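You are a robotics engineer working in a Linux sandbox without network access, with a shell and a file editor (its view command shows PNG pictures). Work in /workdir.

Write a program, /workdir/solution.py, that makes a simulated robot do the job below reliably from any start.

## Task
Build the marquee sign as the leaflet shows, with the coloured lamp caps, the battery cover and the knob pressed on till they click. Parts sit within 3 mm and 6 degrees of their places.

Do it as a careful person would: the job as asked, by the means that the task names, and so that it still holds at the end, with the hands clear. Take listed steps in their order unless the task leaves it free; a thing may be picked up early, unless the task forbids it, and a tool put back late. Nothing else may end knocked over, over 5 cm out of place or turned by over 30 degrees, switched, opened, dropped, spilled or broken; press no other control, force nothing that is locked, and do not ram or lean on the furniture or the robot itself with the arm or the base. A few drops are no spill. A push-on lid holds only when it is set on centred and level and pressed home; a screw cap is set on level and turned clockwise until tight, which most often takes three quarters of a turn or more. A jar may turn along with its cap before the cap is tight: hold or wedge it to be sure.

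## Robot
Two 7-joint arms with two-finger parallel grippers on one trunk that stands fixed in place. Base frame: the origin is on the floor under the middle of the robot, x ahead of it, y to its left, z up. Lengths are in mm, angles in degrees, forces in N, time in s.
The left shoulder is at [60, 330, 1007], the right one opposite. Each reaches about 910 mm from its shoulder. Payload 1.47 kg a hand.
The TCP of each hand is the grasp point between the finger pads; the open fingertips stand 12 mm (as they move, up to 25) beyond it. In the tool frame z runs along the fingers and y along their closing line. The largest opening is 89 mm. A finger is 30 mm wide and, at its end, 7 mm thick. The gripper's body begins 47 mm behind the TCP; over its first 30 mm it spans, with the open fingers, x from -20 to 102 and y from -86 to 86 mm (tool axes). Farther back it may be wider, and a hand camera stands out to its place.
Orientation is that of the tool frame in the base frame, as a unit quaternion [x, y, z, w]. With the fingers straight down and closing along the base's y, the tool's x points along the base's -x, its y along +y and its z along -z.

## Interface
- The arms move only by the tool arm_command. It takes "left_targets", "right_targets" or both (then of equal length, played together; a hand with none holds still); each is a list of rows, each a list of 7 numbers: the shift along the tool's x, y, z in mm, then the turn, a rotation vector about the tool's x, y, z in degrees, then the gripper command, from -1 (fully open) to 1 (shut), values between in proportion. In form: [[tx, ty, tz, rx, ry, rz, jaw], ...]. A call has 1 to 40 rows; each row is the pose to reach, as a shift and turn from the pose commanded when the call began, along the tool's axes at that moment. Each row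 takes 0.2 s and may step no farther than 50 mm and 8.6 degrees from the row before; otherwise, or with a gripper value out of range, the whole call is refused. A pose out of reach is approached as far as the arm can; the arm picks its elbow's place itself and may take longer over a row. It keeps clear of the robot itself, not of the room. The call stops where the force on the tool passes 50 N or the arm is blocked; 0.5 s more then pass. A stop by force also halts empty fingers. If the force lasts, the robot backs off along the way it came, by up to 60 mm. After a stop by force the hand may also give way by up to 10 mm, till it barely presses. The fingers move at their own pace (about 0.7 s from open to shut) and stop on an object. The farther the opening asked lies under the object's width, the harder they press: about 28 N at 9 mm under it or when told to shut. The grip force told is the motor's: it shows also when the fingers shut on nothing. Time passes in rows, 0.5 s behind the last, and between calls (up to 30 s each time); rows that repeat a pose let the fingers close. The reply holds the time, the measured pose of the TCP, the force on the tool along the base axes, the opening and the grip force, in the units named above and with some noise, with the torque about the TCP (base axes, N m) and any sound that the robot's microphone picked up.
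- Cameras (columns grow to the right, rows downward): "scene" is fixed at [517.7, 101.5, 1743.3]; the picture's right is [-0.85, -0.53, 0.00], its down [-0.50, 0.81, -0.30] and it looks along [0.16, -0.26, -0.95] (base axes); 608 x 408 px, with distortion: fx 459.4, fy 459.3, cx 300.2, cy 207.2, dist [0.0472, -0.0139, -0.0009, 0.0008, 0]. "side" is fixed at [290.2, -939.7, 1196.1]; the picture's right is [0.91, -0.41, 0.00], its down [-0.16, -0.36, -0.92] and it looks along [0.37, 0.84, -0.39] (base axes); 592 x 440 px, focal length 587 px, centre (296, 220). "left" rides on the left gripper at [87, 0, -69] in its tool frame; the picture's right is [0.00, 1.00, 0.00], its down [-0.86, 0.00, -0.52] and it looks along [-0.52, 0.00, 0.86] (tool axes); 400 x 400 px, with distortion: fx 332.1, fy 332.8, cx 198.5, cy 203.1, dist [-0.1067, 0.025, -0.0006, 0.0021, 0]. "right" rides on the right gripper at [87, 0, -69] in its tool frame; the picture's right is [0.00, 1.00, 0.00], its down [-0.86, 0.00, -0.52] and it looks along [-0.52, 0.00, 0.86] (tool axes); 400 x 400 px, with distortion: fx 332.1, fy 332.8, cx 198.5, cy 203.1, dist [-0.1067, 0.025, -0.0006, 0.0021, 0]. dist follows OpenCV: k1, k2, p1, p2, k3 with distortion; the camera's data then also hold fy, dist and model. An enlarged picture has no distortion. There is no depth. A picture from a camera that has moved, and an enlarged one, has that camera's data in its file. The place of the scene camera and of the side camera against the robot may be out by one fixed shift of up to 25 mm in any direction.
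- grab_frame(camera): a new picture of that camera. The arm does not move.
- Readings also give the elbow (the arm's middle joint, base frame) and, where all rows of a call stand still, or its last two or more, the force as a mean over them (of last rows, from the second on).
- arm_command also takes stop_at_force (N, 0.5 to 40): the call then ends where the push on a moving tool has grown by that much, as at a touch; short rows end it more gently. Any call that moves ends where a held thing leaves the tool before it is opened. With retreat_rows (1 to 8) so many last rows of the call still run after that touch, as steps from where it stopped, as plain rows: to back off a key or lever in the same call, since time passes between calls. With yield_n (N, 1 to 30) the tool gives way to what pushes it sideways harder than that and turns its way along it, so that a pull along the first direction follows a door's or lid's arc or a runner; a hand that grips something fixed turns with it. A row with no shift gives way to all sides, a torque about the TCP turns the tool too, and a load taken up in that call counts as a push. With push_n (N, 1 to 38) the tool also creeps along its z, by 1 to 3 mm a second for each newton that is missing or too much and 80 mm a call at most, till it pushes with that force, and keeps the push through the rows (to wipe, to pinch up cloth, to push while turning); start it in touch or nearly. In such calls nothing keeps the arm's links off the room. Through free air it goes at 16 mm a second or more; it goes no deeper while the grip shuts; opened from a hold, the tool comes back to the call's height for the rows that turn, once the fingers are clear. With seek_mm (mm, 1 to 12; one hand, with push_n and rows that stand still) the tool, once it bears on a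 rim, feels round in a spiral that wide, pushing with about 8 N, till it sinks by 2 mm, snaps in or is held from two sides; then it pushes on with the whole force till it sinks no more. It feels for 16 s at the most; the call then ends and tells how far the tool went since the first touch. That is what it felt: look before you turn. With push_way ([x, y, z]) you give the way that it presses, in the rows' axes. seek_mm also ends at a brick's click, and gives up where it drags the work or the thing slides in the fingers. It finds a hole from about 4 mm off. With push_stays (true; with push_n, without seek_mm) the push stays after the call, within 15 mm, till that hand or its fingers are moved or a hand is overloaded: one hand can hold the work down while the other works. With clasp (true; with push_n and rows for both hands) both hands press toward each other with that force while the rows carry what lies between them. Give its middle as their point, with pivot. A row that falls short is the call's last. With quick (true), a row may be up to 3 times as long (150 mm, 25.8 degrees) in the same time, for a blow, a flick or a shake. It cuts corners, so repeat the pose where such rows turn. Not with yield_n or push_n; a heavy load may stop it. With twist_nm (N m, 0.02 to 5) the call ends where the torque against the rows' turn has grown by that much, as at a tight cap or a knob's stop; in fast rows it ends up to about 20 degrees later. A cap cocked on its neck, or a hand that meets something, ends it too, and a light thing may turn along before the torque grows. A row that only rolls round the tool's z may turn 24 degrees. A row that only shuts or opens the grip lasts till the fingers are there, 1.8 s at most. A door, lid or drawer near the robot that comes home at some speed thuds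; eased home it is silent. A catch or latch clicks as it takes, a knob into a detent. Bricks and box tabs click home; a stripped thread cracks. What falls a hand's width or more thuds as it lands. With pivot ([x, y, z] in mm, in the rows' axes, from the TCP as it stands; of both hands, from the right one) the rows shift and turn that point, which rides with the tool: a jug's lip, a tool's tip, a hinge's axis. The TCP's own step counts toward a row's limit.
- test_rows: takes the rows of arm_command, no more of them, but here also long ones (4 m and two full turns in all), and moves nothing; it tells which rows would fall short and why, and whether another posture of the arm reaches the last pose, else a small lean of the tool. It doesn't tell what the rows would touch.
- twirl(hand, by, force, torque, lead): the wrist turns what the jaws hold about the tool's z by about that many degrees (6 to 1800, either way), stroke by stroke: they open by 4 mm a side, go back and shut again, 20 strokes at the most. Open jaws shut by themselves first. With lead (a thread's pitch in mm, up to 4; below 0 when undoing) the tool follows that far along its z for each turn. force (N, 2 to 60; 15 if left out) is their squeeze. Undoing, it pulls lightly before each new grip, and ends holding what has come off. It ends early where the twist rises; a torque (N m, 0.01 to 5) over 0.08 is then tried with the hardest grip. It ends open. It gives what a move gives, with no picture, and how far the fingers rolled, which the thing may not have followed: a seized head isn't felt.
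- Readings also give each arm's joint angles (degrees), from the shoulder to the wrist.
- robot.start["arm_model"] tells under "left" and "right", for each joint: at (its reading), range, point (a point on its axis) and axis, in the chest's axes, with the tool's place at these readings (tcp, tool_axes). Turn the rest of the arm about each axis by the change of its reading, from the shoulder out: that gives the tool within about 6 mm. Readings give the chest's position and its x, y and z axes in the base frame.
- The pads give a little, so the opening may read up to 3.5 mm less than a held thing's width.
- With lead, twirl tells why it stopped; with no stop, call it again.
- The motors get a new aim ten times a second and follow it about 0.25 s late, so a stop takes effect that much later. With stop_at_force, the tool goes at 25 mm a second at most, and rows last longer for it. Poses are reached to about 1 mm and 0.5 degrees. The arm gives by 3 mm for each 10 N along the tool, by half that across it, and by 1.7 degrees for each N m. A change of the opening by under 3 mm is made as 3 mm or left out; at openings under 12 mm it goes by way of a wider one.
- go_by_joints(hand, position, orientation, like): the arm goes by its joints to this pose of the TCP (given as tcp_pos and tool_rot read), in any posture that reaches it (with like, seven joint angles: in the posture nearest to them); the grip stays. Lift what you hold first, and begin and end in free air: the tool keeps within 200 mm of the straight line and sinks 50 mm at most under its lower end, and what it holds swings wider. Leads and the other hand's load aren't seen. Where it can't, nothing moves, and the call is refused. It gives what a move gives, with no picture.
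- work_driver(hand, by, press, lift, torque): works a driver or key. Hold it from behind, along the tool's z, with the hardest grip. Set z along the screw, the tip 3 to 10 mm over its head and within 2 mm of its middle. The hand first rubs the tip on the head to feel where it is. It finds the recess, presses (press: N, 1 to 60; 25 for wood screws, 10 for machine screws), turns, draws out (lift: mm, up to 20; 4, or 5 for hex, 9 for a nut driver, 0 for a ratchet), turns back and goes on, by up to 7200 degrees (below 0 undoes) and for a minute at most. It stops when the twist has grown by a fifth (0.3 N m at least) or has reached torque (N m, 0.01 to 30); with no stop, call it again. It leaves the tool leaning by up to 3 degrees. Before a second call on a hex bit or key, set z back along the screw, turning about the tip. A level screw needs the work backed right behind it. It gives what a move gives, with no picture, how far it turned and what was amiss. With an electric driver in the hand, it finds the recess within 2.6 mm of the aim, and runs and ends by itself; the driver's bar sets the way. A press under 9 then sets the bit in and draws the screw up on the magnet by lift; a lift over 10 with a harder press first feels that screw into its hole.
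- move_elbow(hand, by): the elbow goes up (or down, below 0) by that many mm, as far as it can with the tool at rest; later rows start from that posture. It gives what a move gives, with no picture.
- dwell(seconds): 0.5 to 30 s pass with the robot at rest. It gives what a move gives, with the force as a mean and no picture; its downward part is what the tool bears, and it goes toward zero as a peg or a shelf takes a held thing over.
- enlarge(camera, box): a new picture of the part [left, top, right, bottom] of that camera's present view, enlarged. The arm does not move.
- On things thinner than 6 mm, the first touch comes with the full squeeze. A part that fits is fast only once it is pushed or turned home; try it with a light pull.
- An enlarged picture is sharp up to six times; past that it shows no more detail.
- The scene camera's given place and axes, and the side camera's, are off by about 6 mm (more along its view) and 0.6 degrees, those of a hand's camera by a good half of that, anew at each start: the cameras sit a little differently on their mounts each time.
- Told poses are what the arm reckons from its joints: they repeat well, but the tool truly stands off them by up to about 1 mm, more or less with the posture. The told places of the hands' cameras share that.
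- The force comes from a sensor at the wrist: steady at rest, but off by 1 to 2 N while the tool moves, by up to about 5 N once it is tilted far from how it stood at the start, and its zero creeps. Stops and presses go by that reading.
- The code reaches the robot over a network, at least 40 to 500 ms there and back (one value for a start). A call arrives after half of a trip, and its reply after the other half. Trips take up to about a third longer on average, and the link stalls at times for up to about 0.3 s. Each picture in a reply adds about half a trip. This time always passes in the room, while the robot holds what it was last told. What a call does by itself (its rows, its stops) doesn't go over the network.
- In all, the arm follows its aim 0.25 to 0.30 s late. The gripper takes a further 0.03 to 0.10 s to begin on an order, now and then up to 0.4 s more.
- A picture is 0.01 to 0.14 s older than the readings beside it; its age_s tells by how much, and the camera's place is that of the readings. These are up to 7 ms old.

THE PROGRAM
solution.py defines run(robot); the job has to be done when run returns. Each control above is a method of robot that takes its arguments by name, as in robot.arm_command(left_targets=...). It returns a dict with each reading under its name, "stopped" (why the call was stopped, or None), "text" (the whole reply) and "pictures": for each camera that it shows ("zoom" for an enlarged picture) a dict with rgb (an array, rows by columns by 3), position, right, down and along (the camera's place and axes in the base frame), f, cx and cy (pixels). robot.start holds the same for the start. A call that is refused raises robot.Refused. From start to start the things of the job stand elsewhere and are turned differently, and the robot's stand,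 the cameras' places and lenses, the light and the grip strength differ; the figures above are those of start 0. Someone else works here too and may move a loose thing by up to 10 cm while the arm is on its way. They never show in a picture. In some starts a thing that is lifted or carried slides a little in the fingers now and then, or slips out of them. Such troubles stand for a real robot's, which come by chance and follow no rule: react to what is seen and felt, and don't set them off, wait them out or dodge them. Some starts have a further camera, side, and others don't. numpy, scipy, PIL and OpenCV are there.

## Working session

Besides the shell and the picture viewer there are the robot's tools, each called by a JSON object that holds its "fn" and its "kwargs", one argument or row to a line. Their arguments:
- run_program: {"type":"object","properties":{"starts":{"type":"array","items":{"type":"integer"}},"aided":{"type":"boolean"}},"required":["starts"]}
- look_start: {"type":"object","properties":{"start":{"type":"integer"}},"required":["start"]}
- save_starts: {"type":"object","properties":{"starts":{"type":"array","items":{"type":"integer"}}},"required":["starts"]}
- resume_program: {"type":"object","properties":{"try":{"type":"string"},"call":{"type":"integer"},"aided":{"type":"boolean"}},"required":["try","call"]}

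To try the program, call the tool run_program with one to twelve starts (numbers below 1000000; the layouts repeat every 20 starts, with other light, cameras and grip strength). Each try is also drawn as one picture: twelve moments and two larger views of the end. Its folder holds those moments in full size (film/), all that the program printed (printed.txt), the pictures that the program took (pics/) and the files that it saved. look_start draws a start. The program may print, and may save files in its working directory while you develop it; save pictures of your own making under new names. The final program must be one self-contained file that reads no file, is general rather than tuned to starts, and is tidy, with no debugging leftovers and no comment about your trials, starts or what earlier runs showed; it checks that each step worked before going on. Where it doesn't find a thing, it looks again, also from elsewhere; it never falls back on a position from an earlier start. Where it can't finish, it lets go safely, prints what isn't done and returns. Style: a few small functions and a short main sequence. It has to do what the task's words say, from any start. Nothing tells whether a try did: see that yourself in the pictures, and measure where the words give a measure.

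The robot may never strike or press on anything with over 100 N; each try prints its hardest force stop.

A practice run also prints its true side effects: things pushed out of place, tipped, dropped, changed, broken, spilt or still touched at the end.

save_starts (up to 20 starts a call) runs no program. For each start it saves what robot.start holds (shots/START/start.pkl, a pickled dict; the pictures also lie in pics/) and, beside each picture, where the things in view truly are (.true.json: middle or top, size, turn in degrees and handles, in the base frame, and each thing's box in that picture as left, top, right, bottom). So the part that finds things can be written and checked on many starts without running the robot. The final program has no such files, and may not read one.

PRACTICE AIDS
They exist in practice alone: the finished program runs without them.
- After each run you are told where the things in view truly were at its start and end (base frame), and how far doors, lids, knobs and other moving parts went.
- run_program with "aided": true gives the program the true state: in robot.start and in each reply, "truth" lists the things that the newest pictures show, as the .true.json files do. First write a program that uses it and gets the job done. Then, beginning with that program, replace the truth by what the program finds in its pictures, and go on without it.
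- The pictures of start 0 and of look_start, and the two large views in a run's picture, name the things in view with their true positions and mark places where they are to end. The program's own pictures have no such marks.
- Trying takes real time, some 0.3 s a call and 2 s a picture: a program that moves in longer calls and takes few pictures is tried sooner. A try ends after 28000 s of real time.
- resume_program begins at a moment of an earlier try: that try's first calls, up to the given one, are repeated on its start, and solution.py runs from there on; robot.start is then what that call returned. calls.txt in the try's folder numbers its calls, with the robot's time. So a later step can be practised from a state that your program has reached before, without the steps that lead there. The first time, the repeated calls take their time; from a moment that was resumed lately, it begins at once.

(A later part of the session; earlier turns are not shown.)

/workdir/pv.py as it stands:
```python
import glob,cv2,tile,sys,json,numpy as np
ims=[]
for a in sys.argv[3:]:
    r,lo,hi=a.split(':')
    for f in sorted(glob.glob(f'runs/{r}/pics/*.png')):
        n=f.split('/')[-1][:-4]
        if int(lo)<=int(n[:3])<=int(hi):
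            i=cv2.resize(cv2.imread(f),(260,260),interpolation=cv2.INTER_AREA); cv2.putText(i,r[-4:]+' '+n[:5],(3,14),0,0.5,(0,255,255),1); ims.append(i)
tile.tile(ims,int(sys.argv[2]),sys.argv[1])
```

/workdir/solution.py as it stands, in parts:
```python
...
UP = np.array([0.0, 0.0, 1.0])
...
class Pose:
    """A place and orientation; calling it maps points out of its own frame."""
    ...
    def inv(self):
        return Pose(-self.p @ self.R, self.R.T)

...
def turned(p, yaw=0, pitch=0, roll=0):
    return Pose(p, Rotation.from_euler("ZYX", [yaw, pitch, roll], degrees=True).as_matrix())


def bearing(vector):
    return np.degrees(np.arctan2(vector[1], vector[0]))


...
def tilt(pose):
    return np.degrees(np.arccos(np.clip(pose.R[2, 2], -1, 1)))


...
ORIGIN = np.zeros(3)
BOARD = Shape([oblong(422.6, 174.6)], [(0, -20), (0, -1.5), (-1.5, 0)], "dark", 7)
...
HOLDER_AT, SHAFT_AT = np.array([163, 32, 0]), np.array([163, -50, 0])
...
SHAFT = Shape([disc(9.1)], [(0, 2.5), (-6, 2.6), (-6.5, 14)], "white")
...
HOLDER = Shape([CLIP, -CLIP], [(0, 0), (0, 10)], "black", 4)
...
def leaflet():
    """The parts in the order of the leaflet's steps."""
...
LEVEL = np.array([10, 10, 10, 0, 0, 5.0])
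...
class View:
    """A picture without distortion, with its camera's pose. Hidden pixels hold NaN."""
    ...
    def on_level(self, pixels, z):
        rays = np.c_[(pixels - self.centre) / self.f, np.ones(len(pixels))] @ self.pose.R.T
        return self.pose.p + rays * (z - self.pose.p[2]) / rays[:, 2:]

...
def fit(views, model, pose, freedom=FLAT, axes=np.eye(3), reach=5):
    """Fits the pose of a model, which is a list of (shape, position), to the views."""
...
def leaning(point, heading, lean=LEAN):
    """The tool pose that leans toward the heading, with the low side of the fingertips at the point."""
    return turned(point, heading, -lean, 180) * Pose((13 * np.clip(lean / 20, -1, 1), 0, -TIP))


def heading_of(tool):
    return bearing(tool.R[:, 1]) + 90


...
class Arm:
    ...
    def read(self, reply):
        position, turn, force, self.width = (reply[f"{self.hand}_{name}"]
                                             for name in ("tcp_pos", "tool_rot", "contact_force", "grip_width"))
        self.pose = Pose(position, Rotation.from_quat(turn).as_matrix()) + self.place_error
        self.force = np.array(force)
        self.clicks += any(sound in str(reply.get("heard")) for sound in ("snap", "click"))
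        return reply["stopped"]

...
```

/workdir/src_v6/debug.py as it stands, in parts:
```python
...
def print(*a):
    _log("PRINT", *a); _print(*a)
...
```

View /workdir/v/a.jpg

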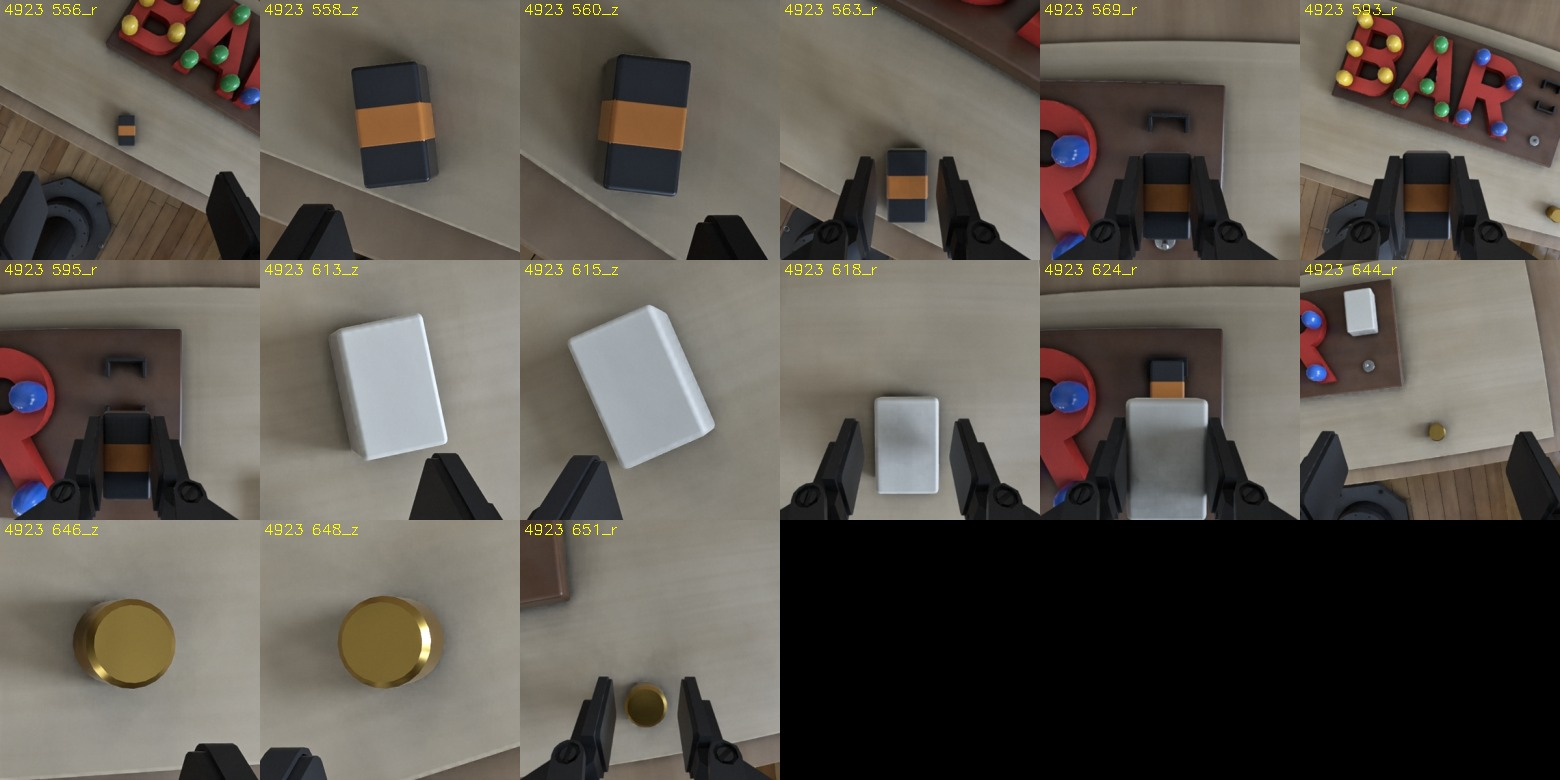

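```bash
cd /workdir && python3 pv.py v/a.jpg 7 030_start4923:510:545 030_start2003:611:622 030_start4000:209:215 030_start4101:56:60 030_start4202:60:69 030_start4202:552:552 030_start4508:191:196 030_start5037:90:93 030_start5037:127:135; sed -n 476,504p runs/030_start4923/calls.txt | awk '{printf "%s:%s:%s ",$1,$2,substr($4,1,4)}'; echo; cat > t22.py <<'E'
import glob,json,sys,cv2
from solution import *
for f in sorted(glob.glob('runs/030_start4923/pics/*_right.png')):
    n=int(f.split('/')[-1][:3])
    if n<400: continue
    j=json.load(open(f[:-4]+'.json')); j['rgb']=cv2.imread(f)[...,::-1]
    v=View(j,Pose(j['position'],np.c_[j['right'],j['down'],j['along']]))
    if v.on_level(np.array([[200,200.]]),765)[0,0]<690: continue
    m=[(BOARD,ORIGIN),(HOLDER,HOLDER_AT),(SHAFT,SHAFT_AT)]+[(p.kind.shape,p.seat) for p in leaflet()[:2]]
    r=[fit([v],m,turned((x,-180,764),y),LEVEL) for x,y in ((763,-90),(756,-92))]
    print(n,[(x.pose.p.round(0).tolist(),round(bearing(x.pose.R[:,0]),1),round(x.agreement,2)) for x in r])
E
python3 t22.py | sed 's/np.float64//g'
```

```text
476:807.1:arm_ 477:809.1:arm_ 478:809.5:enla 479:811.5:arm_ 480:811.8:enla 481:814.2:arm_ 482:817.3:arm_ 483:817.6:grab 484:819.0:arm_ 485:821.1:arm_ 486:822.5:arm_ 487:824.4:arm_ 488:826.5:arm_ 489:826.8:grab 490:828.9:arm_ 491:830.1:arm_ 492:831.4:arm_ 493:832.7:arm_ 494:834.0:arm_ 495:835.2:arm_ 496:836.7:arm_ 497:838.1:arm_ 498:841.5:arm_ 499:847.8:arm_ 500:849.3:arm_ 501:851.2:arm_ 502:853.2:arm_ 503:853.5:grab 504:856.7:arm_ 
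406 [([762.0, -178.0, 765.0], (-90.1), (0.86)), ([762.0, -178.0, 765.0], (-90.1), (0.87))]
433 [([762.0, -177.0, 765.0], (-90.0), (0.68)), ([762.0, -177.0, 765.0], (-90.0), (0.68))]
460 [([762.0, -177.0, 766.0], (-90.0), (0.73)), ([762.0, -177.0, 766.0], (-90.0), (0.73))]
488 [([763.0, -177.0, 765.0], (-90.1), (0.86)), ([763.0, -177.0, 765.0], (-90.1), (0.86))]
514 [([763.0, -177.0, 766.0], (-90.0), (0.83)), ([763.0, -177.0, 766.0], (-90.0), (0.83))]
535 [([762.0, -179.0, 764.0], (-89.9), (0.95)), ([758.0, -178.0, 762.0], (-89.8), (0.95))]
541 [([763.0, -176.0, 766.0], (-90.0), (0.61)), ([754.0, -176.0, 756.0], (-92.5), (0.16))]
569 [([756.0, -177.0, 766.0], (-91.9), (0.64)), ([756.0, -177.0, 766.0], (-91.9), (0.63))]
595 [([756.0, -177.0, 766.0], (-91.9), (0.56)), ([756.0, -177.0, 766.0], (-91.9), (0.56))]
618 [([763.0, -180.0, 764.0], (-90.0), (0.0)), ([756.0, -180.0, 764.0], (-92.0), (0.0))]
624 [([756.0, -177.0, 766.0], (-91.9), (0.48)), ([756.0, -177.0, 766.0], (-91.9), (0.48))]
657 [([768.0, -180.0, 757.0], (-92.6), (0.16)), ([756.0, -177.0, 766.0], (-92.2), (0.58))]
676 [([756.0, -175.0, 764.0], (-92.0), (0.69)), ([756.0, -175.0, 764.0], (-92.0), (0.69))]
678 [([754.0, -177.0, 765.0], (-92.0), (0.77)), ([754.0, -177.0, 765.0], (-91.9), (0.77))]
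```

View /workdir/v/a.jpg

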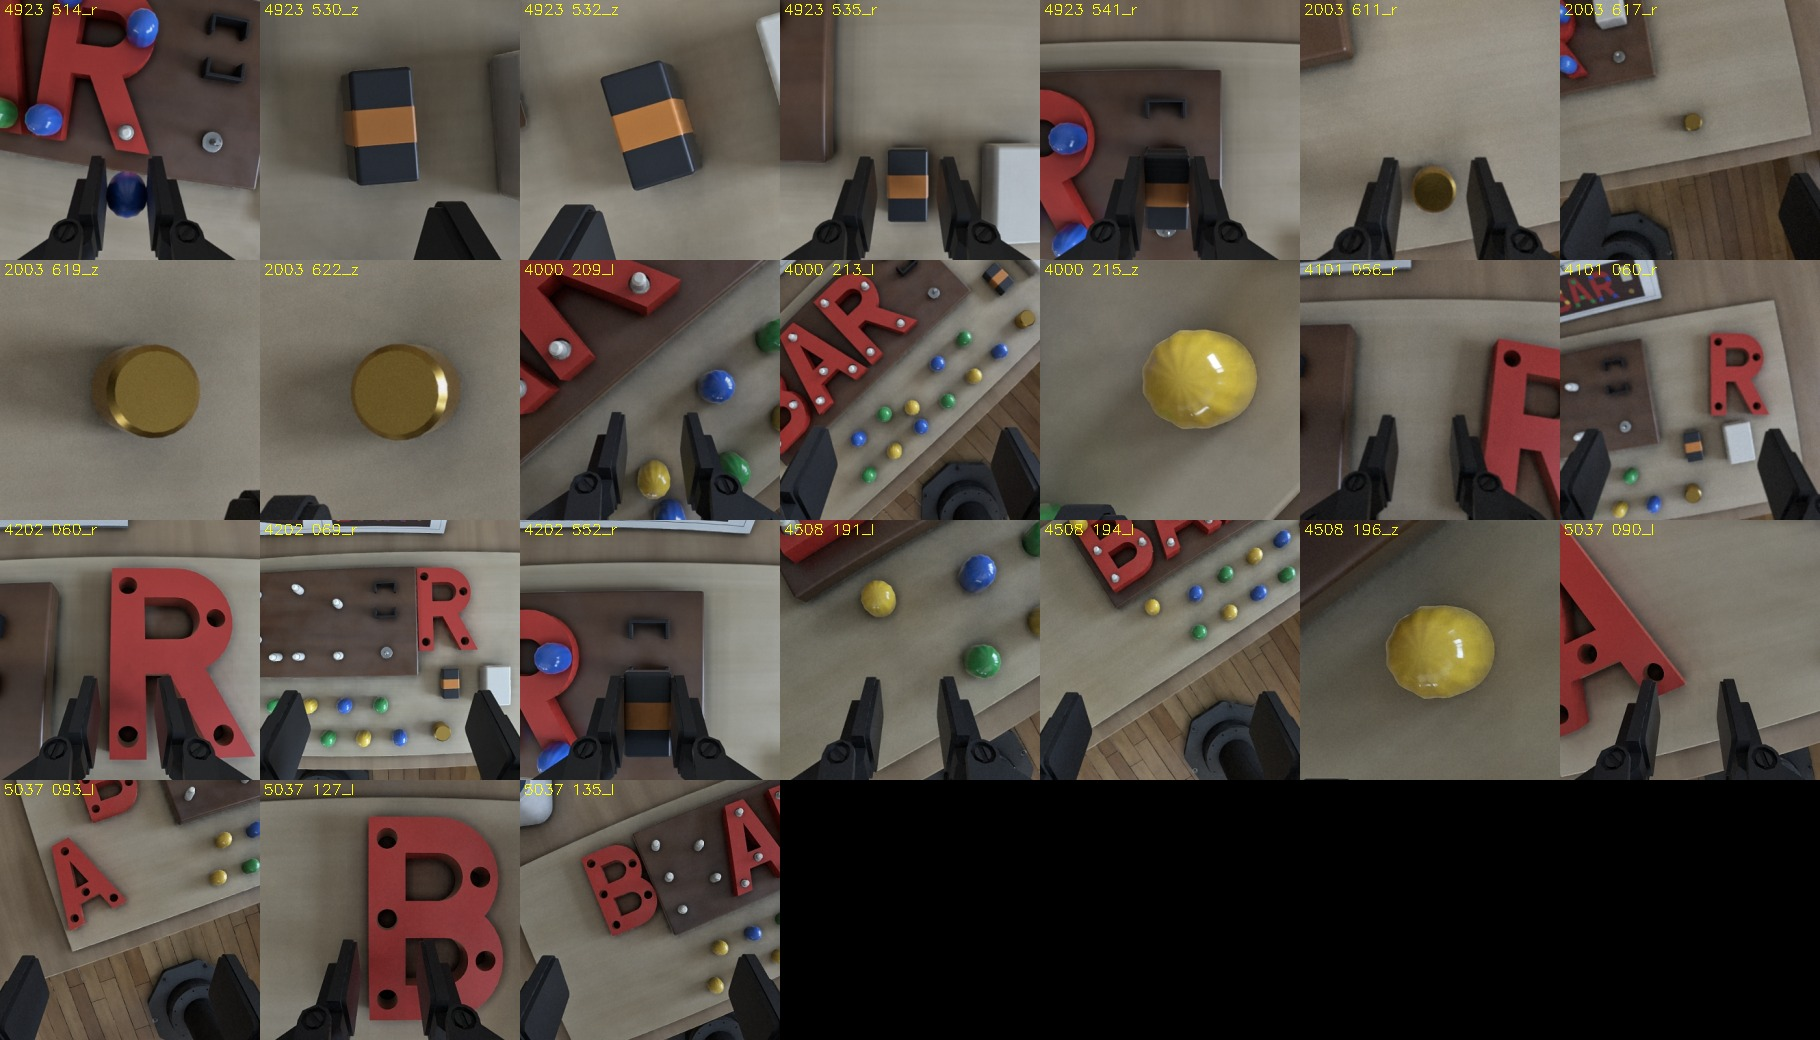

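```bash
cd /workdir && cat > t23.py <<'E'
import glob,json,sys,cv2,re,collections
from solution import *
A=collections.defaultdict(list)
for f in glob.glob('runs/0[12]*/log.txt'):
    if int(f[5:8])<19: continue
    for l in open(f):
        m=re.search(r'fit align (.*?) \[.*ag (\S+) ev \S+ d (\[.*?\])',l)
        if m and m[1]!='board': A[m[1]].append((float(m[2]),np.abs(eval(m[3])).max()))
for k,v in A.items(): v=np.array(v); print(k,len(v),np.sort(v[:,0])[:4],np.median(v[:,0]),'max d',v[:,1].max())
def load(f):
    j=json.load(open(f+'.json')); j['rgb']=cv2.imread(f+'.png')[...,::-1]
    return View(j,Pose(j['position'],Rotation.from_matrix(np.c_[j['right'],j['down'],j['along']]).as_matrix()))
kind=leaflet()[16].kind
good,bad=load('runs/030_start4923/pics/569_right'),load('runs/030_start4923/pics/541_right')
cam=Pose((87,0,-69),Rotation.from_matrix(np.c_[[0,1,0],[-.857,0,-.515],[-.515,0,.857]]).as_matrix())
held=leaning(2.7*UP,0).inv()*turned(ORIGIN,90)
for v in (good,bad):
    tool=v.pose*cam.inv(); ax=turned(ORIGIN,heading_of(tool)).R; e=tool*held
    for play in ([5,3,0,0,0,0],[5,3,5,0,10,0]):
        r=fit([v],kind.model,e,np.array(play),ax); print(play,(r.pose.p-e.p).round(1),round(tilt(r.pose),1),round(r.agreement,2))
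E
python3 t23.py
```

```text
letter R 33 [0.93 0.94 0.94 0.94] 0.95 max d 3.0
letter A 33 [0.67 0.78 0.79 0.8 ] 0.85 max d 4.6
letter B 33 [0.74 0.74 0.76 0.77] 0.81 max d 2.4
yellow cap 165 [0.67 0.69 0.69 0.71] 0.85 max d 2.0
green cap 132 [0.54 0.54 0.54 0.56] 0.79 max d 2.2
blue cap 132 [0.58 0.6  0.6  0.67] 0.81 max d 2.4
battery pack 33 [0.82 0.82 0.83 0.84] 0.9 max d 1.8
battery cover 33 [0.53 0.59 0.59 0.59] 0.68 max d 2.3
knob 33 [0.43 0.48 0.52 0.52] 0.66 max d 1.5
[5, 3, 0, 0, 0, 0] [1.1 1.3 0. ] 0.1 0.97
[5, 3, 5, 0, 10, 0] [ 0.2  1.3 -0.5] 2.9 0.95
[5, 3, 0, 0, 0, 0] [2.8 1.2 0. ] 0.1 0.72
[5, 3, 5, 0, 10, 0] [ 3.4  1.3 -7.5] 9.5 0.84
```

```bash
cd /workdir && md5sum solution.py && wc -l solution.py && python3 -c "import ast;ast.parse(open('solution.py').read());print('ok')" && grep -nE "open\(|np\.load|imread|imwrite|truth|pickle|DEBUG" solution.py; grep -n "^def run" -A 40 solution.py
```

```text
24b470ba6680b2a25e8c60f4c79627e4  solution.py
1170 solution.py
ok
1160:def run(robot):
1161-    bench = Bench(robot)
1162-    if persist(bench, prepare):
1163-        for part in bench.parts:
1164-            if not persist(bench, fit_part, part):
1165-                break
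1166-            part.home = True
1167-        persist(bench, review)
1168-    persist(bench, withdraw)
1169-    missing = [part.name for part in bench.parts if not part.home]
1170-    print("Not fitted: " + ", ".join(missing) if missing else "The sign is built.")
```

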